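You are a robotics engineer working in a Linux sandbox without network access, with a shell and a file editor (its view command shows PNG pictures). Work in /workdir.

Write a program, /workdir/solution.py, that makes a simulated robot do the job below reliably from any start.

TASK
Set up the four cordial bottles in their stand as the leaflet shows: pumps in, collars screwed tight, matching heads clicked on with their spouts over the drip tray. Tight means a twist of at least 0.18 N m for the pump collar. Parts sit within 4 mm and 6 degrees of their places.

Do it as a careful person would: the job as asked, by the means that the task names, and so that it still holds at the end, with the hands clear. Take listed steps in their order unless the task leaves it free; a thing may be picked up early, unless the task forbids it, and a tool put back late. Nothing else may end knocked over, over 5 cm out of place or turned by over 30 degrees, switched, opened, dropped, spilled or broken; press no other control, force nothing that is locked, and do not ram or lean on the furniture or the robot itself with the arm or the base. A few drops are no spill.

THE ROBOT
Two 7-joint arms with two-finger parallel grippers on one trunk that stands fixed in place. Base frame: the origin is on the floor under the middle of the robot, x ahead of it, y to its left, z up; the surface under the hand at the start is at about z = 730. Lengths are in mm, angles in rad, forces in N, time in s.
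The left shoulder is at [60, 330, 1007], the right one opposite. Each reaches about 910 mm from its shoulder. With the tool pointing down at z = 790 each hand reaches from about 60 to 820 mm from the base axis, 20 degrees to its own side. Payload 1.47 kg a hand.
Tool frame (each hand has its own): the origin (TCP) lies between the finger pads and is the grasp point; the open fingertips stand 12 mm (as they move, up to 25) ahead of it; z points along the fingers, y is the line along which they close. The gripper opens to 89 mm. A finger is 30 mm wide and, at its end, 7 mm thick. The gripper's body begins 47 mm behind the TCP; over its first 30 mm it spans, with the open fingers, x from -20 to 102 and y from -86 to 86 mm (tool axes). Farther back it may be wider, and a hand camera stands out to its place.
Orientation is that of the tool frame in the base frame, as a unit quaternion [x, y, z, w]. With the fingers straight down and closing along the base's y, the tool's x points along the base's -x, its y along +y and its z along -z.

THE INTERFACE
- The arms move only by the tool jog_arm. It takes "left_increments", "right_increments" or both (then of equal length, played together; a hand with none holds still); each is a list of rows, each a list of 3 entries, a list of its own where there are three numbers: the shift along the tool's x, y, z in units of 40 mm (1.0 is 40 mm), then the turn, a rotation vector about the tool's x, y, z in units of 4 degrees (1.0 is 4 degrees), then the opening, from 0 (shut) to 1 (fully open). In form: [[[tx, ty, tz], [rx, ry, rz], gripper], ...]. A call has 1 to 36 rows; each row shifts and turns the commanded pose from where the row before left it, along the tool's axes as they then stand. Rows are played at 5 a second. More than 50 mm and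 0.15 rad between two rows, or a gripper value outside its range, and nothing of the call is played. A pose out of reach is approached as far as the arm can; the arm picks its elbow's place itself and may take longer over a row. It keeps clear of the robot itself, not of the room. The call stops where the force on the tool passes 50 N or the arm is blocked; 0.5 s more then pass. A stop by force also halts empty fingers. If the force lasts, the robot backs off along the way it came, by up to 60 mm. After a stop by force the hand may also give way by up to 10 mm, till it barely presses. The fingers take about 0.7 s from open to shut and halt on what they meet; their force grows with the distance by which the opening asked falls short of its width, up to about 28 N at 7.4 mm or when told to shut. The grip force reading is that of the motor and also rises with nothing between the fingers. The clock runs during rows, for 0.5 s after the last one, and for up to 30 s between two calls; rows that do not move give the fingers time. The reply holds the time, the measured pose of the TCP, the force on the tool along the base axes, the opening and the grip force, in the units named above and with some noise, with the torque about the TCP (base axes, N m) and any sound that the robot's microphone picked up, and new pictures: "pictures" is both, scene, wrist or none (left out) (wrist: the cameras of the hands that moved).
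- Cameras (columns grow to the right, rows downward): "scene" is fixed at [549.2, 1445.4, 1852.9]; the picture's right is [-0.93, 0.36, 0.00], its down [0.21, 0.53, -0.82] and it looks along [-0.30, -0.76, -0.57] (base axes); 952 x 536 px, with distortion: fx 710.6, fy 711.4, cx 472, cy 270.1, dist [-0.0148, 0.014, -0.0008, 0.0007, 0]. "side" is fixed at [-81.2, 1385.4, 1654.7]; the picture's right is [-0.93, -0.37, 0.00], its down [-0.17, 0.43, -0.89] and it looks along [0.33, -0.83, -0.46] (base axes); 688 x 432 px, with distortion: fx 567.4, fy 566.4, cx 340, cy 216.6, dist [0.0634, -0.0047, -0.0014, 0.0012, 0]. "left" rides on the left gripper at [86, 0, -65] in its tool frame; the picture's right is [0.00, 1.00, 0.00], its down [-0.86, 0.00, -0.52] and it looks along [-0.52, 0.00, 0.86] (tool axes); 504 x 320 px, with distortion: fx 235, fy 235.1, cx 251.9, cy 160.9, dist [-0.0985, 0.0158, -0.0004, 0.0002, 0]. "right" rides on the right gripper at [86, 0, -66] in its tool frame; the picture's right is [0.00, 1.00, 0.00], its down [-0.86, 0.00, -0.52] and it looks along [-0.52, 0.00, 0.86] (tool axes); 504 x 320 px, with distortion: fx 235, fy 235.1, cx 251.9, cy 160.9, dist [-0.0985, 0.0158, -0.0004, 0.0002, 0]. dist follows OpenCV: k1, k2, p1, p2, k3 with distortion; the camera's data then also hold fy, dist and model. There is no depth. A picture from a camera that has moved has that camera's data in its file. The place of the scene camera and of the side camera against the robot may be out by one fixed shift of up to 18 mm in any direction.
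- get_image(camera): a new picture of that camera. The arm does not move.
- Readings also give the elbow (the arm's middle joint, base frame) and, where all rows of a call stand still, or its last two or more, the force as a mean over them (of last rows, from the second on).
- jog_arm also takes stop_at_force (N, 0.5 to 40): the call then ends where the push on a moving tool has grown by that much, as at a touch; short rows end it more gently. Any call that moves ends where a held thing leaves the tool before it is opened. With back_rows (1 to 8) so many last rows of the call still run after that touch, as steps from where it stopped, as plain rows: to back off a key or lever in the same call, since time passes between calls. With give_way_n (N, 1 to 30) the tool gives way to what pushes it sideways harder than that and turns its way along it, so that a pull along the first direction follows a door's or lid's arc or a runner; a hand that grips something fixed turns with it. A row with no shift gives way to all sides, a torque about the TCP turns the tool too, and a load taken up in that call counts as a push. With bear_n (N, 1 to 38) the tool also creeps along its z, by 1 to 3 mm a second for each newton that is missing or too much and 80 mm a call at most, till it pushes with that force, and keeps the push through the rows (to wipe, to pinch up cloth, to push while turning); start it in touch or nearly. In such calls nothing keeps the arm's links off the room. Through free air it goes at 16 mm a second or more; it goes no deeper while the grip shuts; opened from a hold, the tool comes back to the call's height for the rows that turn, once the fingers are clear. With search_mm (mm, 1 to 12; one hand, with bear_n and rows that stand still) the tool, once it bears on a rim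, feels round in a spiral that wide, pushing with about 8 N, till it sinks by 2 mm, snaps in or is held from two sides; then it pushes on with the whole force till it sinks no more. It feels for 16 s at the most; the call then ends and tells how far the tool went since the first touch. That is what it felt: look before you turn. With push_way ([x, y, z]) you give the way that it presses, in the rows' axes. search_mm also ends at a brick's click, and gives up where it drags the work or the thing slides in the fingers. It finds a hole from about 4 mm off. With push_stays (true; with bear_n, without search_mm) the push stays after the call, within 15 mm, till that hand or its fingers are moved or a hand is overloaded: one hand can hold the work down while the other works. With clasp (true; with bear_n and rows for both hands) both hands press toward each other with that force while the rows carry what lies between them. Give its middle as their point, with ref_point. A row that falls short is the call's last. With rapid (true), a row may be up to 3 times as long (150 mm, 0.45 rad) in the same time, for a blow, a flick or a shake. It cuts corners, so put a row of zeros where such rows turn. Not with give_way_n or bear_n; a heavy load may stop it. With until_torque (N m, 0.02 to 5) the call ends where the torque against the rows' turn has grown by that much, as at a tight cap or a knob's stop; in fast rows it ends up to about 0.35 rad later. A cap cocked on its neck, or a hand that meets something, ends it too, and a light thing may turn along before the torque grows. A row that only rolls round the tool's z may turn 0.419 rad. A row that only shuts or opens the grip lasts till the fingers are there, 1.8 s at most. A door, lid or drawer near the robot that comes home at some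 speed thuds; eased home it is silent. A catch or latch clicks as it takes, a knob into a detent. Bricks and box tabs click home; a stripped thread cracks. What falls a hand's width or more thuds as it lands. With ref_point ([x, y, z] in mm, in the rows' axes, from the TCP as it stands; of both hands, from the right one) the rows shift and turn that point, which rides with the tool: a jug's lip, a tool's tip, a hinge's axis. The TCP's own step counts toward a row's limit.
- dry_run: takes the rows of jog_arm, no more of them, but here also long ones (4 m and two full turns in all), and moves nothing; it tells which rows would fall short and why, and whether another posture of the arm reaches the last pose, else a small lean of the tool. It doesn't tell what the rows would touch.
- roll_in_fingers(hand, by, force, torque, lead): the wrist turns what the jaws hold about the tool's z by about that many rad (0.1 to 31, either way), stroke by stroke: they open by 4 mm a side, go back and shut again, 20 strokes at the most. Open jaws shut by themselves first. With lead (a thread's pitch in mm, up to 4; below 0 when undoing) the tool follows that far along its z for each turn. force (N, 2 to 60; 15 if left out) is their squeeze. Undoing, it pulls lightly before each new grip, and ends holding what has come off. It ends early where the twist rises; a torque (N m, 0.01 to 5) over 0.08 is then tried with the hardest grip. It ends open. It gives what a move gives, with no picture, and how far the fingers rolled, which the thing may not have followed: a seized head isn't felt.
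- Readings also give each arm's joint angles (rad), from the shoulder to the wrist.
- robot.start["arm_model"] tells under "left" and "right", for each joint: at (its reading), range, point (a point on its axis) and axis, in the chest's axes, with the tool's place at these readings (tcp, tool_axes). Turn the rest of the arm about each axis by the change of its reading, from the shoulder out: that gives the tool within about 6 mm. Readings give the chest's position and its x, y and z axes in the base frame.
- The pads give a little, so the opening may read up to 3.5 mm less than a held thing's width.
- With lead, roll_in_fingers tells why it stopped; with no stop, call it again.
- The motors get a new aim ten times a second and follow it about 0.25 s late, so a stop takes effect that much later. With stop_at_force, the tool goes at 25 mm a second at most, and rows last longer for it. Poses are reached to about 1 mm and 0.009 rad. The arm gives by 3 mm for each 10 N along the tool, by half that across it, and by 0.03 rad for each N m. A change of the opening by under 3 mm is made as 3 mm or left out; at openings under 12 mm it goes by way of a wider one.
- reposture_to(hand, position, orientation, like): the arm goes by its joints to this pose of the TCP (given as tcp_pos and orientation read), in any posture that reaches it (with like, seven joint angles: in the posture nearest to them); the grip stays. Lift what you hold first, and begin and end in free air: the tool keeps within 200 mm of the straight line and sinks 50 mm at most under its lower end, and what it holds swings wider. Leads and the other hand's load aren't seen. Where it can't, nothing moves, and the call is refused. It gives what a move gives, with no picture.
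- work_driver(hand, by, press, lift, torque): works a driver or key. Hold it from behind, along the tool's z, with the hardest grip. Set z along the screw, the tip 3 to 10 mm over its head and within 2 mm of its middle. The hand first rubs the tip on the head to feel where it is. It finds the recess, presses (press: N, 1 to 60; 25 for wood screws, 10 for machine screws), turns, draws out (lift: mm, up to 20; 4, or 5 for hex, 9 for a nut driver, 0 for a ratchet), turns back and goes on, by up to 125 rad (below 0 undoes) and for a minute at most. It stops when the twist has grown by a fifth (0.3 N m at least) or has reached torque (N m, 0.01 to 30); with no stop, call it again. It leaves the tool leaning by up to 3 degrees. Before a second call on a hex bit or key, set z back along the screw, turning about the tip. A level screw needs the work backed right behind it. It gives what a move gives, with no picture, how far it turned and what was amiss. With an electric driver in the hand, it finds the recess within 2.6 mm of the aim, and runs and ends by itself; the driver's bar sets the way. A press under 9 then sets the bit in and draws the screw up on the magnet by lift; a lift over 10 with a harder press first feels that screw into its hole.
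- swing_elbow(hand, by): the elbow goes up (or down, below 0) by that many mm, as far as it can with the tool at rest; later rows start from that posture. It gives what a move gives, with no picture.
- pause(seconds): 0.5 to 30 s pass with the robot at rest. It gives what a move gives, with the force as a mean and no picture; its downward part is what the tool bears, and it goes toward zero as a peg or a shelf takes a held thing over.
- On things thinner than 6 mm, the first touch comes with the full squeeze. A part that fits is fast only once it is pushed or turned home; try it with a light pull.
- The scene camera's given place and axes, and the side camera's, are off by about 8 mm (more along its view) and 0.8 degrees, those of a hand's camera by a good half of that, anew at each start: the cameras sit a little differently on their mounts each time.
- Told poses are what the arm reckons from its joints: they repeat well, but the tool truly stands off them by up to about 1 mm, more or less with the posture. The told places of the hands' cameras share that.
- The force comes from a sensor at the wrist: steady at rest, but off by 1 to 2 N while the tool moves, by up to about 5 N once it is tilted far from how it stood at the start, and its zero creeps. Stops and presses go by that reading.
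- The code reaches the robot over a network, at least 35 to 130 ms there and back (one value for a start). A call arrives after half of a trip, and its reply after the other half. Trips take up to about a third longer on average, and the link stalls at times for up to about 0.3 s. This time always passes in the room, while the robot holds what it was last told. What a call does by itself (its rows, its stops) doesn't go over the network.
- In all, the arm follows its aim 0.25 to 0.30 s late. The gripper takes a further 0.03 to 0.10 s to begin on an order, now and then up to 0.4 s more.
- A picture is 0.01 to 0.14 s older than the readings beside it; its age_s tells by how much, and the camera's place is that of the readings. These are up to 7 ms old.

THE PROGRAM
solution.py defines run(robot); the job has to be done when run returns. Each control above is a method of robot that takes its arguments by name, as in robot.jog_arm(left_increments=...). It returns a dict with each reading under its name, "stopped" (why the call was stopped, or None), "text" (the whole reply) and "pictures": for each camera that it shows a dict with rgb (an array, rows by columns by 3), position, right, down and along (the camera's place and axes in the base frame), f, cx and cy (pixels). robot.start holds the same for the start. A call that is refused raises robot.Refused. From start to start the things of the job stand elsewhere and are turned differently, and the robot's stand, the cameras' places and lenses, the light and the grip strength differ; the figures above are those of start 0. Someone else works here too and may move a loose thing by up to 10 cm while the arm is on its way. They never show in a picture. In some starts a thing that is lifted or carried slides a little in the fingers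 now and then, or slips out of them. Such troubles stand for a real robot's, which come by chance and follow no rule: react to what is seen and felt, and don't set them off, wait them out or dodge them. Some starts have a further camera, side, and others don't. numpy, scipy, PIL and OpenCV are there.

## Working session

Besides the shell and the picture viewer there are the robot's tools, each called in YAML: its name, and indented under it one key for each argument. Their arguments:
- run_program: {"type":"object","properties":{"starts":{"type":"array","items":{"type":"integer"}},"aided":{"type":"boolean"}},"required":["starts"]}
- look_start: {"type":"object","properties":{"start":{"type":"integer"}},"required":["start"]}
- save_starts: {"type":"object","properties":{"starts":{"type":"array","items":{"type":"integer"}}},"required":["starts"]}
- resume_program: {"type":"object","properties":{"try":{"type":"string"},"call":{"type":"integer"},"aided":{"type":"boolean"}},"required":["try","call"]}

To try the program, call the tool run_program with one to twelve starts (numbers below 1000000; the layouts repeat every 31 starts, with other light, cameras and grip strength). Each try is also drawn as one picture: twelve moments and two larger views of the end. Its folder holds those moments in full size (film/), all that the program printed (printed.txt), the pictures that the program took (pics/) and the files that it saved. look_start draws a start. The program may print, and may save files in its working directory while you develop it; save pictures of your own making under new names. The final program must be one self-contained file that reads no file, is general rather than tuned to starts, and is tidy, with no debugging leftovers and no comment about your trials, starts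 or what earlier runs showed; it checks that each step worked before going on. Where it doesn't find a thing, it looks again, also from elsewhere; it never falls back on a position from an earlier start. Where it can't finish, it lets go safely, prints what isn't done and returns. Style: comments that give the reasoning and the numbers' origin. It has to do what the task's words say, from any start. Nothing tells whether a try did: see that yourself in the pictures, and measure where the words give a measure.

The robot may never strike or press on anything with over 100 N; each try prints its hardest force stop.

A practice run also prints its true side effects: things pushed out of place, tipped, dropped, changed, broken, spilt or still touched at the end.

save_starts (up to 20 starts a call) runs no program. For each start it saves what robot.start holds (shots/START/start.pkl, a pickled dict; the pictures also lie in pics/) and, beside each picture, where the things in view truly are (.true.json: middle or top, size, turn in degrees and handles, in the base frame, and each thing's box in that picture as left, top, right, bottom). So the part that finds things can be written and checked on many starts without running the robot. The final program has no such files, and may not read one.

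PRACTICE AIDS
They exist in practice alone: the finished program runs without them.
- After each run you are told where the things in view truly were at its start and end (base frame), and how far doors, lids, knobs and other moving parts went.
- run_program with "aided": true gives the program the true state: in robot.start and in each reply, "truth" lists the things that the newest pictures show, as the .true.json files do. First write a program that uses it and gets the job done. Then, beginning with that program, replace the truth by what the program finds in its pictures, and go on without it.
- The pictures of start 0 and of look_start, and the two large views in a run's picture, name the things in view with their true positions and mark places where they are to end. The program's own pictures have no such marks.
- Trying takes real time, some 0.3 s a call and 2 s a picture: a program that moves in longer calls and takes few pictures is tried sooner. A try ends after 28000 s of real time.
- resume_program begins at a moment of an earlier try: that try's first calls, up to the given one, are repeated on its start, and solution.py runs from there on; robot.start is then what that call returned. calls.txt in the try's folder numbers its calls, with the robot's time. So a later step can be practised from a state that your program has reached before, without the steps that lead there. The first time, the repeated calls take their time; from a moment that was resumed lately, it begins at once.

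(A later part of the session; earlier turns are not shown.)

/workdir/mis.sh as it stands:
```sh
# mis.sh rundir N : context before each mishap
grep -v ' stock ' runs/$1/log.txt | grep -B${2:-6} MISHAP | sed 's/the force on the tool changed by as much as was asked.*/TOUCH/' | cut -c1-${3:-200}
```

```bash
cd /workdir && grep -v ' stock ' runs/013_start2/log.txt | sed 's/the force on the tool changed by as much as was asked.*/TOUCH/' | awk -F'[][ ]' '($2>=110 && $2<=139)||($2>=186&&$2<=193)' | cut -c1-250 | grep -v "hold#"; grep -E "^\[(33[0-5]) " runs/013_start2/log.txt | head -0; tail -3 runs/013_start2/calls.txt | cut -c1-400
```

```text
[110 204s]      . l jog_  (480.7 435.3 906.9 y-149.3 t0.2) w 52.4 F [-0.2 -0.2 -1.2] T [ 0.03 -0.02 -0.01] 
[111 204s]      . l jog_  (480.8 435.3 906.5 y-149.3 t0.2) w 52.4 F [-0.2 -0.3 -1. ] T [ 0.05 -0.02 -0.01] 
[111 204s] PLACE left cost 0.2 grasp 0.0 foot 0 tool (422.9 63.9 851.6 y-176.1 t0.1) way [0. 0. 1.]
[112 206s]      . l repo  (480.4 435.0 1036.8 y-149.3 t0.2) w 52.4 F [-0.3 -0.2 -0.9] T [ 0.03 -0.04 -0.02] 
[113 209s]      . l repo  (400.3 63.6 1039.5 y-176.2 t0.1) w 52.4 F [ 0.1 -0.3 -1.3] T [ 0.04  0.   -0.01] 
[114 211s]      . l repo  (399.5 62.4 909.7 y-176.2 t0.1) w 52.4 F [-0.2 -0.3 -1. ] T [ 0.06 -0.02 -0.02] 
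[115 211s]      . l jog_  (399.5 62.5 909.7 y-176.2 t0.1) w 52.4 F [-0.1 -0.4 -1. ] T [ 0.07 -0.01 -0.02] 
[115 211s]   refit#29 stand (525.1 96.4 730.0 y-177.2 t0.0) d [-0.9  0.  -0. ] agr [0.52 0.   0.   0.46] ERR [-3.9 -0.6 -0. ] tilt 0
[116 213s]      . l repo  (420.7 64.2 912.9 y-176.3 t0.6) w 52.4 F [ 0.  -0.2 -1.4] T [ 0.03 -0.01 -0.03] 
[117 214s]      . l jog_  (421.0 63.2 900.4 y-175.8 t0.5) w 52.4 F [ 0.  -0.2 -1.1] T [ 0.04  0.01 -0.02] 
[118 214s]      . l jog_  (421.0 63.2 900.6 y-175.8 t0.5) w 52.4 F [-0.1 -0.2 -1. ] T [ 0.03 -0.01 -0.01] 
[118 214s]   refit#31 stand (525.1 96.4 730.0 y-177.1 t0.0) d [-0.  -0.1 -0. ] agr [0.53 0.   0.   0.44] ERR [-3.9 -0.6 -0. ] tilt 0
[119 216s]      . l jog_ {'stop_at_force': 6} (420.2 64.3 896.5 y-176.3 t0.4) w 52.4 F [ 0.  -0.3 -0.9] T [ 0.04  0.01 -0.02] 
[120 217s]      . l jog_ {'stop_at_force': 6} (420.8 63.2 894.3 y-176.3 t0.4) w 52.4 F [ 0.1 -0.2 -1. ] T [ 0.02  0.01 -0.02] 
[121 218s]      . l jog_ {'stop_at_force': 6} (420.8 64.7 891.7 y-175.8 t0.8) w 52.4 F [-0.1 -0.2 -1.2] T [ 0.03 -0.02 -0.02] 
[122 219s]      . l jog_ {'stop_at_force': 6} (421.4 63.9 891.4 y-175.8 t0.8) w 52.4 F [-0.1 -0.2 -0.3] T [ 0.09  0.04 -0.02] stopped in row 1 (left hand): TOUCH
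[122 219s]   down: left 43.5 lateral [0.8 0.1] F [0.  0.  0.9]
[123 220s]      . l jog_  (420.3 64.3 913.0 y-175.8 t0.8) w 52.4 F [-0.1 -0.3 -1.1] T [ 0.05 -0.03 -0.02] 
[124 220s]      . l jog_  (420.7 63.5 899.6 y-175.8 t0.2) w 52.4 F [-0.2 -0.3 -1. ] T [ 0.04 -0.02 -0.01] 
[125 221s]      . l jog_  (420.5 63.4 899.5 y-175.8 t0.3) w 52.4 F [-0.1 -0.3 -1. ] T [ 0.05 -0.01 -0.01] 
[125 221s]   refit#33 stand (524.4 96.5 730.0 y-177.1 t0.0) d [-0.7  0.1 -0. ] agr [0.51 0.   0.   0.43] ERR [-4.6 -0.5 -0. ] tilt 0
[126 223s]      . l jog_ {'stop_at_force': 6} (420.0 64.0 897.0 y-176.3 t0.3) w 52.4 F [-0.1 -0.3 -1.1] T [ 0.05 -0.02 -0.02] 
[127 223s]      . l jog_ {'stop_at_force': 6} (419.5 63.1 893.9 y-176.3 t0.3) w 52.4 F [-0.2 -0.3 -1.1] T [ 0.04 -0.02 -0.02] 
[128 224s]      . l jog_ {'stop_at_force': 6} (420.6 64.1 891.6 y-175.8 t0.5) w 52.4 F [-0.1 -0.4 -0.9] T [ 0.06 -0.02 -0.01] 
[129 225s]      . l jog_ {'stop_at_force': 6} (421.0 63.7 891.3 y-175.8 t0.3) w 52.4 F [ 0.  -0.3 -0.7] T [ 0.04 -0.03 -0.02] stopped in row 1 (left hand): TOUCH
[129 225s]   down: left 43.4 lateral [ 1.2 -0. ] F [0.1 0.1 0.2]
[130 230s]      . l jog_ {'bear_n': 8, 'search_mm': 4} (426.3 63.7 851.7 y-176.9 t0.3) w 52.4 F [-0.3 -0.5 -0.5] T [ 0.05 -0.06 -0.02] the left tool went since the first touch: [3.8, -0.2, -37.2] | stopped in row 1 (left hand): it sank and bears agai
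[131 232s]      . l jog_  (425.8 64.4 913.0 y-176.9 t0.3) w 52.4 F [-0.3 -0.4 -1.2] T [ 0.06 -0.03 -0.01] 
[132 232s]      . l jog_  (419.8 63.1 900.1 y-176.1 t0.6) w 52.4 F [-0.2 -0.4 -1.2] T [ 0.06 -0.03 -0.02] 
[133 233s]      . l jog_  (420.0 63.3 900.1 y-176.1 t0.7) w 52.4 F [-0.2 -0.4 -1.1] T [ 0.05 -0.04 -0.02] 
[133 233s]   refit#35 stand (524.4 96.5 730.0 y-177.2 t0.0) d [ 0. -0.  0.] agr [0.55 0.   0.   0.43] ERR [-4.6 -0.5 -0. ] tilt 0
[134 235s]      . l jog_ {'stop_at_force': 6} (419.8 64.3 896.3 y-176.6 t0.4) w 52.4 F [-0.1 -0.4 -0.8] T [ 0.06 -0.02 -0.02] 
[135 236s]      . l jog_ {'stop_at_force': 6} (420.8 63.5 893.8 y-176.6 t0.4) w 52.4 F [ 0.2 -0.3 -1.2] T [ 0.05  0.03 -0.02] 
[136 236s]      . l jog_ {'stop_at_force': 6} (419.7 63.7 892.5 y-176.7 t0.4) w 52.4 F [-0.3 -0.3 -1.1] T [ 0.04 -0.06 -0.01] 
[137 238s]      . l jog_ {'stop_at_force': 6} (419.9 63.3 891.3 y-176.7 t0.4) w 52.0 F [ 0.  -0.6 -0.5] T [ 0.05 -0.02 -0.02] stopped in row 1 (left hand): TOUCH
[137 238s]   down: left 43.4 lateral [-0.1 -0.5] F [ 0.3 -0.3  0.6]
[138 245s]      . l jog_ {'bear_n': 8, 'search_mm': 4} (425.7 63.2 851.8 y-176.7 t0.6) w 52.0 F [ 0.  -0.6 -0.7] T [ 0.07 -0.01 -0.02] the left tool went since the first touch: [5.5, -0.5, -39.7] | stopped in row 1 (left hand): it sank and bears agai
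[139 246s]      . l jog_  (425.7 63.2 912.8 y-176.7 t0.5) w 52.0 F [-0.3 -0.6 -1.2] T [ 0.09 -0.05 -0.02] 
[139 246s] MISHAP the yellow bottle does not go into its seat
[186 332s]      . l jog_ {'stop_at_force': 6} (420.7 64.8 894.6 y-175.9 t0.6) w 52.0 F [-0.2 -0.6 -1.3] T [ 0.09 -0.02 -0.02] 
[187 332s]      . l jog_ {'stop_at_force': 6} (421.2 63.1 891.3 y-176.4 t0.5) w 52.0 F [-0.1 -0.6 -1.2] T [ 0.06 -0.04 -0.04] 
[188 334s]      . l jog_ {'stop_at_force': 6} (421.6 63.6 888.0 y-176.4 t0.2) w 52.0 F [-0.1 -0.4 -1.2] T [ 0.06 -0.01 -0.03] stopped in row 1 (left hand): TOUCH
[188 334s]   down: left 39.5 lateral [ 0.9 -0.1] F [0.  0.2 0. ]
[189 353s]      . l jog_ {'bear_n': 8, 'search_mm': 4} (422.3 63.0 851.4 y-175.5 t0.5) w 52.0 F [-6.6  1.8  7.6] T [ 0.13  0.16 -0.09] the left tool went since the first touch: [-0.3, 0.2, 0.3]
[190 354s]      . l jog_  (422.8 63.1 851.5 y-175.6 t0.7) w 52.0 F [-3.2 -0.4  1.1] T [ 0.03  0.13 -0.08] 
[191 355s]      . l jog_  (424.9 64.3 851.6 y-175.8 t0.3) w 68.1 F [-0.1 -0.4 -0.8] T [ 0.05 -0.02 -0.03] 
[192 356s]      . l jog_  (424.3 64.2 887.6 y-175.6 t0.3) w 68.1 F [-0.3 -0.5 -1. ] T [ 0.08 -0.05 -0.02] 
[193 357s]      . l jog_  (424.4 64.1 887.6 y-175.6 t0.3) w 68.1 F [-0.1 -0.5 -0.8] T [ 0.08 -0.02 -0.03] 
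[193 357s]   confirm#44 yellow bottle (420.7 64.2 748.1 y179.6 t1.3) d [-0.7  0.6 -1. ] agr [0.3] ERR [1.4 0.  2. ] tilt 0
[193 357s]   confirm off [2.8 0.1 2. ] yaw -3.5
[193 357s] INSTALL pump -> teal cpu 67
333 660.0 s jog_arm
334 661.4 s jog_arm
335 662.2 s jog_arm
```

```bash
cd /workdir && wc -l src/* && cat src/p1_shapes.py
```

```text
   81 src/dev.py
  230 src/p1_shapes.py
  376 src/p2_vision.py
  400 src/p3_arm.py
  245 src/p4_hands.py
  218 src/p5_job.py
 1550 total
"""Set up four cordial bottles in their stand: bottles, pumps, collars, heads.

Every thing has a measured model made of convex solids. The same models are
fitted to the edges in the hand cameras' pictures and are used to keep the hands
clear of their surroundings. Lengths are in mm; poses are 4 x 4 matrices.
"""
import collections
import functools
import heapq
import itertools

import cv2
import numpy as np
from scipy.spatial import ConvexHull
from scipy.spatial.transform import Rotation

TABLE = 730.0               # given
MAT = TABLE + 6.0           # top of the two grey mats that the parts come on
UP = np.array([0.0, 0.0, 1.0])


# ---------------------------------------------------------------- poses

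def shift(x=0.0, y=0.0, z=0.0):
    pose = np.eye(4)
    pose[:3, 3] = x, y, z
    return pose


def turn(axis, degrees):
    pose = np.eye(4)
    pose[:3, :3] = Rotation.from_euler(axis, degrees, degrees=True).as_matrix()
    return pose


def from_step(step):
    """The pose for six numbers: a shift and a rotation vector."""
    pose = shift(*step[:3])
    pose[:3, :3] = cv2.Rodrigues(np.asarray(step[3:], float))[0]
    return pose


def to_step(pose):
    return np.r_[pose[:3, 3], Rotation.from_matrix(pose[:3, :3]).as_rotvec()]


def inv(pose):
    return np.linalg.inv(pose)


def apply(pose, points):
    """Points carried by one pose, or by each of a stack of poses."""
    return points @ np.swapaxes(pose[..., :3, :3], -1, -2) + pose[..., None, :3, 3]


def norm(vectors):
    return np.linalg.norm(vectors, axis=-1)


def yaw_of(pose):
    return np.degrees(np.arctan2(pose[1, 0], pose[0, 0]))


def tilt_of(pose):
    return np.degrees(np.arccos(np.clip(pose[2, 2], -1, 1)))


def raised(pose, height, way=UP):
    return shift(*(height * way)) @ pose


def wrap(degrees, period=360.0):
    return (degrees + period / 2) % period - period / 2


DOWN = turn("y", 180)       # fingers down, the camera on the robot's side


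# ---------------------------------------------------------------- shapes

class Solid:
    """A convex piece: its corner points and the planes that bound it."""

    def __init__(self, *points):
        self.points = np.vstack(points).astype(float)
        self.planes = np.unique(ConvexHull(self.points).equations.round(3), axis=0)


def ring(radius, z, half=0.0):
    """A circle, or a square of that half width whose corners have the radius."""
    angle = (np.arange(32) + 0.5) * np.pi / 16
    way = np.c_[np.cos(angle), np.sin(angle)]
    return np.c_[radius * way + max(half - radius, 0) * np.sign(way), np.full(32, z)]


def turned(*profile):
    return Solid(*(ring(radius, z) for radius, z in profile))


def box(xs, ys, zs):
    return Solid(list(itertools.product(xs, ys, zs)))


def rectangle(xs, ys, z):
    return np.array([(xs[i], ys[j], z) for i, j in ((0, 0), (1, 0), (1, 1), (0, 1))], float)


def disc(centre, axis, radius):
    across = np.linalg.svd([axis])[2][1:]
    return centre + ring(radius, 0)[::2, :2] @ across


def rod(start, end, radius):
    axis = np.subtract(end, start)
    return Solid(disc(start, axis, radius), disc(end, axis, radius))


class Shape:
    """Solids, and closed lines for the sharp edges that show inside their outline."""

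    def __init__(self, solids, lines=()):
        self.solids, self.lines = solids, lines
        self.points = np.vstack([solid.points for solid in solids])
        self.low, self.high = self.points.min(0), self.points.max(0)

    def skin(self):
        """Points about 9 mm apart on the surface, the corners among them."""
        points = [self.points]
        for solid in self.solids:
            for corners in solid.points[ConvexHull(solid.points).simplices]:
                n = int(norm(corners - np.roll(corners, 1, 0)).max() / 5) + 1
                shares = [(i, j, n - i - j) for i in range(n + 1) for j in range(n + 1 - i)]
                points.append(np.array(shares) @ corners / n)
        points = np.vstack(points)
        return np.vstack([points[np.unique(np.round(points / 9), axis=0, return_index=True)[1]],
                          self.points[np.unique(np.round(self.points / 4), axis=0, return_index=True)[1]]])

    def gap(self, points):
        """How far points are outside the shape at least; below zero inside it."""
        return np.min([(s.planes[:, :3] @ points.T + s.planes[:, 3:]).max(0) for s in self.solids], 0)

    def nearness(self, eye, points, grow):
        """For rays from the eye, the distance to the point over the distance at which
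        they meet the grown shape: above 1 it hides the point, at 0 it is missed."""
        rays, nearest = np.float32(points - eye).T, np.zeros(len(points))
        for solid in self.solids:
            outside = solid.planes[:, :3] @ eye + solid.planes[:, 3] - grow + 1e-5
            cuts = np.float32(solid.planes[:, :3] / -outside[:, None]) @ rays
            enter = cuts[outside > 0].min(0, initial=np.inf)
            leave = cuts[outside < 0].max(0, initial=0)
            nearest = np.maximum(nearest, np.where(enter > leave, enter, 0))
        return nearest


# The sizes below were measured in close, calibrated pictures of each thing.
# Each has its origin under the middle of its foot and z along its axis.
POCKET_X = (-105, -35, 35, 105)     # left to right, seen from the drip tray (-y)
POCKET_Y, POCKET_FLOOR, POCKET_RIM = 27.5, 16, 56
STAND = Shape([box((-144.1, 144.1), (-11.9, 67), (0, POCKET_RIM)),
               box((-144.1, 144.1), (-67, 0), (0, 16))],
              [rectangle((x - 26.8, x + 26.8), (0.1, 54.9), POCKET_RIM) for x in POCKET_X]
              + [rectangle((-134, 134), (-61.3, -17.5), 21.5)])     # the drip tray
SLOT_X = (-93, -31, 31, 93)         # where the rack holds the pumps, 8 above its foot
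RACK = Shape([box((-130, 130), (-15, 15), (108, 130)),
              box((-130, -122), (-15, 15), (0, 109)), box((122, 130), (-15, 15), (0, 109))],
             [rectangle((-130, 130), (-15, 15), 130)])
LEAFLET_LEAN = shift(z=4) @ turn("x", -32)
LEAFLET = Shape([Solid(apply(LEAFLET_LEAN, box(     # many points, as some may be behind a camera
    np.linspace(-213, 213, 9), (0, 4), np.linspace(0, 310, 8)).points))])
BOTTLE = Shape([Solid(ring(7, 0, 24.3), ring(8.2, 1.2, 25.5), ring(8.2, 116, 25.5), ring(15.7, 123.3)),
                turned((13.4, 120), (13.4, 142))], [ring(10.5, 142), ring(8, 117.5, 23.8)])
PUMP = Shape([turned((3, 0), (3, 84)), turned((3, 80), (8, 88), (8, 123)),      # tube, body
              turned((13.1, 122), (13.1, 124.2)),                               # flange
              turned((7.5, 123), (7.5, 141.4), (6.3, 142.5)), turned((4, 140), (4, 162))],
             [ring(4, 162), ring(7, 142.2)])
COLLAR = Shape([turned((17.6, 0), (17.6, 17.7), (16.3, 19))], [ring(8, 19), ring(14.5, 0)])
HEAD = Shape([turned((10.7, 0), (10.7, 15)), turned((12.8, 13.7), (12.8, 23.3), (11.1, 25)),
              rod((0, -10, 19.4), (0, -50.5, 18.3), 2.85),                      # the spout
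              rod((0, -49.5, 18.3), (0, -55.6, 12.2), 2.85)], [ring(4.5, 0)])


def resting(shape, turned_by, span):
    """A way to rest, midway between table and mat height, and the span of yaws that differ."""
    return shift(z=TABLE + 3 - apply(turned_by, shape.points)[:, 2].min()) @ turned_by, span


RESTS = {
    STAND: [(shift(z=TABLE), 360)], LEAFLET: [(shift(z=TABLE), 360)], RACK: [(shift(z=MAT), 180)],
    BOTTLE: [resting(BOTTLE, shift(), 90), resting(BOTTLE, turn("x", 90), 360)],
    PUMP: [(shift(z=MAT + 8), 1), resting(PUMP, turn("x", 85.3), 360)],     # in the rack, or lying
    COLLAR: [resting(COLLAR, turn("y", a), span) for a, span in ((0, 1), (180, 1), (90, 360))],
    HEAD: [resting(HEAD, turn("yx", a), 360) for a in ((0, 0), (180, 0), (82, 10), (-82, 10))]}


def tip_of(width):
    """The fingertips' z: they swing on 55 mm links and stand at 12 when open."""
    return np.sqrt(55.0 ** 2 - (width / 2 - 9) ** 2) - 30.04


def finger_solids(width):
    """For each finger the pad, the plate behind it, the rib on that and the inner link."""
    y, tip, solids = width / 2, tip_of(width), []
    pad = ring(3, 0)[:, :2]
    pad += np.sign(pad) * (11.6, 15.8) + (0, tip - 20.2)
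    for side in (-1, 1):
        solids += [Solid(*(np.insert(pad, 1, side * (y + depth), 1) for depth in (0.1, 3))),
                   box((-15.8, 15.8), (side * (y + 1.9), side * (y + 7.05)), (tip - 39.3, tip - 2.5)),
                   box((-8, 8), (side * (y + 3), side * (y + 13.8)), (tip - 45, tip - 11.8)),
                   link(side, 13.1, (y + 11, tip - 46), (20, -76))]
    return solids


def link(side, half, *pivots):
    return Solid(*(disc((x, side * y, z), (1, 0, 0), 6.1) for x in (-half, half) for y, z in pivots))


@functools.lru_cache(None)
def hand_shape(width):
    """The whole hand at an opening in whole mm, in the tool frame."""
    swing = np.arcsin((width / 2 - 9) / 55) + 0.48
    solids = finger_solids(width) + [
        link(side, 7, (width / 2 + 11, tip_of(width) - 46), (35, -91),
             (35 + 49 * np.sin(swing), -91 + 49 * np.cos(swing))) for side in (-1, 1)]
    body = Solid(*(rectangle((-x, x), (-y, y), z) for x, y, z in (
        (25, 35, -47), (14, 51, -47), (37, 22, -125), (22, 50, -125))), ring(41, -160))
    plug = box((-54, -30), (-16, 16), (-120, -82))
    camera = box((-12, 12), (-12, 12), (-12, 12)).points
    return Shape(solids + [body, plug, rod((30, 0, -122), (85, 0, -86), 6),
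                           Solid(apply(shift(90, 0, -83) @ turn("y", -31), camera))])
```

```bash
cd /workdir && cat src/p2_vision.py
```

```text
class Thing:
    def __init__(self, name, shape, colour=None, pose=None):
        self.name, self.shape, self.colour, self.pose = name, shape, colour, pose
        self.base = None        # the thing that it sits in or on, if any

    def at(self, pose):
        return Thing(self.name, self.shape, self.colour, pose)

    def nearness(self, eye, points, grow):
        local = apply(inv(self.pose), np.vstack([eye, points]))
        return self.shape.nearness(local[0], local[1:], grow)

    @property
    def middle(self):
        return apply(self.pose, (self.shape.low + self.shape.high)[None] / 2)[0]

    @property
    def lowest(self):
        return apply(self.pose, self.shape.points)[:, 2].min()

    @property
    def radius(self):
        return norm(self.shape.high - self.shape.low) / 2


# ---------------------------------------------------------------- pictures

FOCAL, CANVAS = 235.0, np.array([568, 352])     # pinhole that holds a hand camera's picture
PINHOLE = np.array([[FOCAL, 0, CANVAS[0] / 2], [0, FOCAL, CANVAS[1] / 2], [0, 0, 1]])


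def sample(image, pixels):
    if not pixels.size:
        return np.zeros(pixels.shape[:2] + image.shape[2:])
    return cv2.remap(image, pixels.astype(np.float32), None, cv2.INTER_LINEAR)


def ramp(value, zero, one):
    return np.clip((value - zero) / (one - zero), 0, 1)


class View:
    """A hand camera's picture, rid of lens distortion, with the camera's pose."""

    def __init__(self, picture, pose, blockers, gain=1.0):
        lens = np.array([[picture["f"], 0, picture["cx"]],
                         [0, picture.get("fy", picture["f"]), picture["cy"]], [0, 0, 1]])
        source = cv2.initUndistortRectifyMap(lens, np.array(picture.get("dist", np.zeros(5))),
                                             None, PINHOLE, CANVAS, cv2.CV_32FC2)[0]
        rgb = np.float32(picture["rgb"]) / 255
        self.rgb = cv2.remap(rgb, source, None, cv2.INTER_CUBIC, borderMode=cv2.BORDER_REPLICATE)
        self.pose, self.gain = pose, gain
        self.masks = {}
        # The palm can show in the lowest rows.
        self.clear = sample(np.ones(rgb.shape[:2], np.uint8)[:-20], source)
        for thing in blockers:
            self.clear &= 1 - self.silhouette(thing)
        self.clear = cv2.erode(self.clear, np.ones((5, 5), np.uint8))

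    @property
    def eye(self):
        return self.pose[:3, 3]

    def project(self, points):
        local = (points - self.eye) @ self.pose[:3, :3]
        return FOCAL * local[..., :2] / np.maximum(local[..., 2:], 1) + CANVAS / 2

    def ahead(self, points):
        """Those of the points that lie well in front of the camera."""
        return points[(points - self.eye) @ self.pose[:3, 2] > 0.2 * norm(points - self.eye) + 12]

    def silhouette(self, thing):
        image = np.zeros(CANVAS[::-1], np.uint8)
        for solid in thing.shape.solids:
            points = self.ahead(apply(thing.pose, solid.points))
            if len(points):
                hull = cv2.convexHull(np.int32(16 * self.project(points)))
                cv2.fillConvexPoly(image, hull, 1, shift=4)
        return image

    def depth(self, things):
        """The distance from the camera to the nearest of the things, for each pixel."""
        image = np.full(CANVAS[::-1], 1e4, np.float32)
        for thing in things:
            rows, columns = np.nonzero(self.silhouette(thing))
            rays = np.c_[np.c_[columns, rows] - CANVAS / 2, np.full(len(rows), FOCAL)]
            near = thing.nearness(self.eye, apply(self.pose, rays / norm(rays)[:, None]), 1.0)
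            image[rows, columns] = np.minimum(image[rows, columns], 1 / (near + 1e-4))
        return image

    def mask(self, colour):
        """How much each pixel looks like that colour, from 0 to 1."""
        if colour not in self.masks:
            self.masks[colour] = np.float32(colour_mask(self.rgb * self.gain, colour))
        return self.masks[colour]


def colour_mask(rgb, colour):
    """The limits lie between the colours as measured with the table's wood at WOOD:
    hue 3 red, 26 the stand, 35 the table, 47 yellow, 139 green, 181 teal."""
    rgb = np.float32(np.clip(cv2.GaussianBlur(rgb, None, 0.5), 0.01, None))
    hue, saturation, value = cv2.split(cv2.cvtColor(rgb, cv2.COLOR_RGB2HSV))

    def band(centre, half, fade):
        return ramp(abs(wrap(hue - centre)), half + fade, half) * ramp(value * saturation, 0.04, 0.09)

    # Grey things differ from their background only by degree, so these masks are slopes.
    if colour == "black":
        return 1.6 * ramp(np.log(value), -0.3, -3.0) * ramp(value * saturation, 0.2, 0.07)
    if colour == "white":
        return ramp(np.log(rgb.min(2)), -1.3, -0.1) * ramp(saturation, 0.5, 0.2)
    if colour == "edge":
        step = cv2.morphologyEx(rgb, cv2.MORPH_GRADIENT, np.ones((3, 3), np.uint8))
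        return ramp(norm(step), 0.05, 0.15) * cv2.dilate(ramp(saturation, 0.25, 0.15), None)
    if colour == "yellow":      # near the wood in hue, but far purer
        pure = ramp((rgb[..., 1] - rgb[..., 2]) / value, 0.42, 0.54) * band(50, 12, 5)
        return np.maximum(pure, band(56, 11, 4) * ramp(saturation, 0.25, 0.4))
    centre, half, fade, pale = {"red": (0, 10, 6, 0.25), "brown": (24, 5, 3, 0.25),
                                "green": (132, 24, 8, 0.15), "teal": (181, 14, 8, 0.15)}[colour]
    return band(centre, half, fade) * ramp(saturation, pale, pale + 0.2)


WOOD = np.array([0.68, 0.55, 0.36])


def white_balance(views):
    """Gains that bring the table's wood, the brighter and redder half of what the
    views show at table height, to WOOD."""
    grid = np.stack(np.meshgrid(np.arange(380, 720, 8), np.arange(-550, 600, 8), TABLE), -1)[:, :, 0]
    rgb = np.vstack([sample(v.rgb, v.project(grid))[sample(v.clear, v.project(grid)) > 0]
                     for v in views])
    rgb = rgb[rgb[:, 1] > np.percentile(rgb[:, 1], 30)]
    redness = rgb[:, 0] / (rgb[:, 2] + 0.01)
    return WOOD / np.median(rgb[redness > np.median(redness)], axis=0)


def outline(thing, view, others=()):
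    """Points 2 px apart on a thing's visible edges, with their normals in the
    picture, and whether they are on its border against the background."""
    points, normals = [np.zeros((0, 3))], [np.zeros((0, 2))]
    loops = [(solid.points, True) for solid in thing.shape.solids]
    for corners, solid in loops + [(line, False) for line in thing.shape.lines]:
        corners = view.ahead(apply(thing.pose, corners))
        if len(corners) < 4:
            continue
        pixels = view.project(corners)
        order = cv2.convexHull(np.float32(pixels), returnPoints=False)[:, 0] if solid \
            else np.arange(len(corners))
        order = np.r_[order, order[0]]
        sides = np.diff(pixels[order], axis=0)
        length = np.r_[0, np.cumsum(norm(sides) + 1e-6)]
        along = np.arange(0, length[-1], 2.0)
        points.append(np.stack([np.interp(along, length, c) for c in corners[order].T], 1))
        normals.append(sides[np.searchsorted(length, along, "right") - 1, ::-1] * (1, -1))
    points, normals = np.vstack(points), np.vstack(normals)
    normals /= norm(normals)[:, None] + 1e-9

    seen = sample(view.clear, view.project(points)[None])[0] > 0
    seen &= thing.nearness(view.eye, points, -0.15) < 1
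    for other in others:
        if other is not thing and in_front(other, thing, view):
            seen &= other.nearness(view.eye, points, 1.0) < 1.02
    points, normals = points[seen], normals[seen]
    beside = points + normals @ view.pose[:3, :2].T * 1.5 / FOCAL * norm(points - view.eye)[:, None]
    return points, normals, thing.nearness(view.eye, beside, 0) == 0


def in_front(other, thing, view):
    ray, offset = thing.middle - view.eye, other.middle - view.eye
    part = np.clip(offset @ ray / (ray @ ray), 0, 1)
    return norm(offset - part * ray) < other.radius + part * thing.radius


# ---------------------------------------------------------------- fitting

class Edges:
    """Edge strength in a picture along the normals through a thing's outline."""

    def __init__(self, thing, view, others, reach, by_colour=False):
        self.view = view
        points, normals, border = outline(thing, view, others)
        by_colour = by_colour and thing.colour not in ("edge", "white")
        keep = border if by_colour else np.ones(len(points), bool)
        self.points, self.normals, self.start = points[keep], normals[keep], view.project(points[keep])
        self.offsets = np.arange(-reach - 1, reach + 1.1, 0.5)
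        if not keep.any():
            return
        taps = np.arange(-reach - 1.5, reach + 1.6, 0.5)
        pixels = self.start[:, None] + taps[:, None] * self.normals[:, None]
        tangents = self.normals[:, None, ::-1] * (0.7, -0.7)
        image = view.mask(thing.colour) if by_colour else view.rgb
        values = sum(sample(image, pixels + k * tangents) for k in (-1, 0, 1)) / 3
        fall = values[:, :-2] - values[:, 2:]
        self.strength = 0.2 * np.maximum(fall, 0) if by_colour else norm(fall)
        before, here, after = self.strength[:, :-2], self.strength[:, 1:-1], self.strength[:, 2:]
        peak = (here > before) & (here >= after)
        self.peaks = self.offsets[1:-1] + peak * 0.25 * (after - before) \
            / np.maximum(2 * here - before - after, 1e-6)
        # Grain makes steps of up to 0.02 a pixel; from 0.06 on, an edge is plain.
        self.trust = peak * here ** 2 / (here ** 2 + 0.04 ** 2)
        self.appeal = peak * here ** 0.7

    def moved(self, motion):
        return ((self.view.project(apply(motion, self.points)) - self.start) * self.normals).sum(-1)

    def match(self, motion, spread):
        """For each point, the way to the likeliest edge, and a weight for it."""
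        miss = self.peaks - self.moved(motion)[:, None]
        best = (self.appeal * np.exp(-0.5 * (miss / (1.5 * spread)) ** 2)).argmax(1)
        chosen = np.arange(len(best)), best
        return miss[chosen], self.trust[chosen] / (1 + (miss[chosen] / spread) ** 2)


def fit(sights, frame, sigma, others=(), reach=8):
    """The motion that brings things onto the edges in pictures. `sights` pairs views
    with things at their expected poses, which they may leave together by about `sigma`
    along and about the axes of `frame`. The search narrows from `reach` pixels: first to
    the border of a thing's colour, which is hard to mistake, then to the sharp edges."""
    nudges = np.array([0.05] * 3 + [5e-4] * 3)
    step, prior = np.zeros(6), np.diag(1 / np.square(np.maximum(sigma, 1e-5)))
    first = sights[0][1][0]
    if first.shape in (PUMP, COLLAR):       # their turn about their own axis can't be seen
        prior[3:, 3:] += 1e8 * np.outer(*[first.pose[:3, 2] @ frame[:3, :3]] * 2)

    def motion(step):
        return frame @ from_step(step) @ inv(frame)

    for pixels in (r for r in (30, 20, 13, 8, 4, 2, 1.2) if r <= reach):
        start, edges = motion(step), []
        for view, things in sights:
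            moved = [thing.at(start @ thing.pose) for thing in things]
            edges += [Edges(thing, view, [*others, *moved], pixels, pixels > 2) for thing in moved]
        edges = [e for e in edges if len(e.points)]
        for spread in pixels * np.array([0.8, 0.6, 0.45, 0.35]) if edges else ():
            motions = np.array([motion(step + d) for d in np.vstack([np.zeros(6), np.diag(nudges)])]) @ inv(start)
            moved = np.hstack([e.moved(motions) for e in edges])
            slope = (moved[1:] - moved[0]) / nudges[:, None]
            miss, weight = np.hstack([e.match(motions[0], spread) for e in edges])
            weight /= max(spread, 1) ** 2
            step += np.linalg.solve(slope * weight @ slope.T + prior, slope * weight @ miss - prior @ step)
    return motion(step)


def fitted(thing, views, frame, sigma, others=(), reach=8):
    return thing.at(fit([(view, [thing]) for view in views], frame, sigma, others, reach) @ thing.pose)


def agreement(thing, views, others=()):
    """From 0 to 1, how much of the outline lies on edges and on its colour's border.
    A match on one side only, as along a mat's edge, is discounted, and twenty points
    count as missed, so that a mere glimpse proves little."""
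    product = 1.0
    for by_colour, spread in ((False, 0.8), (True, 1.3)):
        matched, count = 0.0, 20
        for edges in (Edges(thing, view, others, 2, by_colour) for view in views):
            if len(edges.points):
                weight = edges.match(np.eye(4), spread)[1]
                matched += max(weight.sum() - norm((weight - weight.mean()) @ edges.normals), 0)
                count += len(weight)
        product *= matched / count
    return np.sqrt(product)


def settle(thing, views, others, reach=8, rise=3.0):
    """Fit a thing that lies about. Small parts may be tipped on a mat's edge, which makes
    11 degrees or more; a fit within 6 degrees of a plain rest is levelled. Pictures tell
    height poorly, so it is only used to choose between the table and a mat."""
    if len(RESTS[thing.shape]) > 1:
        thing, reach = fitted(thing, views, shift(*thing.middle), (15, 15, rise, 0.1, 0.1, 0.3), others, reach), 2
        upward = max((rest[2, :3] for rest, _ in RESTS[thing.shape]), key=lambda up: up @ thing.pose[2, :3])
        level = Rotation.align_vectors([UP], [thing.pose[:3, :3] @ upward])[0].as_rotvec()
        if norm(level) < np.radians(6):
            thing.pose = from_step(np.r_[thing.middle, level]) @ shift(*-thing.middle) @ thing.pose
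        if thing.lowest < MAT + 4:
            thing.pose = raised(thing.pose, (MAT if thing.lowest > TABLE + 3 else TABLE) - thing.lowest)
    return fitted(thing, views, shift(*thing.middle), (15, 15, 0, 0, 0, 0.3), others, reach)


# ---------------------------------------------------------------- searching

CELL = 4.0
GRID = np.stack(np.meshgrid(np.arange(180, 1140, CELL), np.arange(-760, 800, CELL), indexing="ij"), -1)


@functools.lru_cache(None)
def probes(shape, number):
    """Points in a resting shape and points beside it, as seen from above."""
    rest = RESTS[shape][number][0]
    if shape is RACK:           # grey on grey: known by the edges of its bar alone
        edge = np.array([(x, y, 130) for x in range(-130, 131, 10) for y in (-15, 15)]
                        + [(x, y, 130) for x in (-130, 130) for y in range(-12, 13, 3)])
        return apply(rest, edge), apply(rest, np.vstack([edge * (1.07, 1.6, 1), edge * (0.93, 0.4, 1)]))
    if shape is LEAFLET:        # only its margin is plain white
        margin = np.array([(x, 0, -150) for x in range(-200, 201, 16)]
                          + [(x, 0, z) for x in (-207, 207) for z in range(-140, 0, 14)])
        return [apply(rest @ LEAFLET_LEAN @ shift(z=156), margin * scale) for scale in (1, 1.08)]
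    # The stand's tray is not brown, and a pump's thin tube hardly shows.
    solids = {STAND: shape.solids[:1], PUMP: shape.solids[2 - number:]}.get(shape, shape.solids)
    thing, random = Thing("", Shape(solids), pose=rest), np.random.default_rng(0)
    inner = apply(rest, np.vstack([random.dirichlet(np.full(len(s.points), 2 / len(s.points)),
                                                    48 // len(solids)) @ s.points for s in solids]))
    angle = 2.4 * np.arange(len(inner))

    def walked_out(grow):
        points = inner.copy()
        for _ in range(450):
            within = thing.nearness(1e5 * UP, points, grow) > 0
            points[within, :2] += np.c_[np.cos(angle), np.sin(angle)][within]
        return points

    return np.vstack([inner, walked_out(-1.9)]), walked_out(6)


def search(thing, views, others, wanted=1):
    """Find things of this look anywhere on the table; gives (agreement, pose), best first.
    The pictures vote on a grid for the colour. Each way of resting is swept over the
    votes at all turns, and the best few places are then fitted and judged."""
    depths = [np.where(view.clear, view.depth(others), 0) for view in views]

    @functools.lru_cache(None)
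    def votes(z):
        points = np.float32(np.insert(GRID, 2, z, -1))
        total, count = 0, 0.5   # half a vote against, so that barely seen places lose
        for view, depth in zip(views, depths):
            pixels = view.project(points)
            seen = sample(depth, pixels) > norm(points - view.eye) - 6
            total, count = total + seen * sample(view.mask(thing.colour), pixels), count + seen
        return (np.pad(np.float32(total / count), 75),
                np.pad(np.float32((total + 0.25) / count) ** 2, 75, constant_values=1))

    def mean_vote(points, layer):
        return sum(votes(int(z * CELL))[layer][75 + i:75 + i + len(GRID), 75 + j:75 + j + GRID.shape[1]]
                   for i, j, z in np.int32(np.round(points / CELL))) / len(points)

    found = []
    for number, (rest, span) in enumerate(RESTS[thing.shape]):
        inner, outer = probes(thing.shape, number)
        middle = inner[:, :2].mean(0)
        peaks = []
        for yaw in np.arange(0, span, np.degrees(2 * CELL / norm(inner[:, :2] - middle).max())):
            spin = turn("z", yaw) @ shift(*-middle)
            score = mean_vote(apply(spin, inner), 0) - np.sqrt(mean_vote(apply(spin, outer), 1))
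            for _ in range(wanted + 2):
                i, j = np.unravel_index(score.argmax(), score.shape)
                peaks.append((score[i, j], shift(*GRID[i, j]) @ spin))
                cv2.circle(score, (j, i), 6, -9, -1)
        tried = []
        for vote, place in sorted(peaks, key=lambda peak: -peak[0]):
            points = apply(place, inner)
            if len(tried) < wanted + 3 and all(norm(points - p).mean() > 25 for p in tried):
                tried.append(points)
                guess = settle(thing.at(place @ rest), views, others, 13 if thing.radius > 100 else 8)
                found.append((agreement(guess, views, others), guess.pose))
    return sorted(found, key=lambda entry: -entry[0])


def calibrate(views, widths, mount):
    """The camera's true pose on the hand, from how it sees the fingers. It is off the
    told one by some 4 mm and 0.3 degrees along and about each axis."""
    fingers = [[Thing("fingers", Shape(finger_solids(w)), "black", np.eye(4))] for w in widths]
    return inv(fit(list(zip(views, fingers)), mount, [4] * 3 + [0.005] * 3, reach=30)) @ mount


def true_up(views, things, mount):
    """The fingers fix the camera's direction only roughly. Things of known height, seen
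    from opposite sides, correct it. The views are changed to suit."""
    tools = [view.pose @ inv(mount) for view in views]
    for view in views:
        view.pose = mount
    sights = [(view, [thing.at(inv(tool) @ thing.pose) for thing in things]) for view, tool in zip(views, tools)]
    mount = inv(fit(sights, shift(z=10), (0, 0, 0, 0.005, 0.005, 0.005), reach=4)) @ mount
    for view, tool in zip(views, tools):
        view.pose = tool @ mount
    return mount
```

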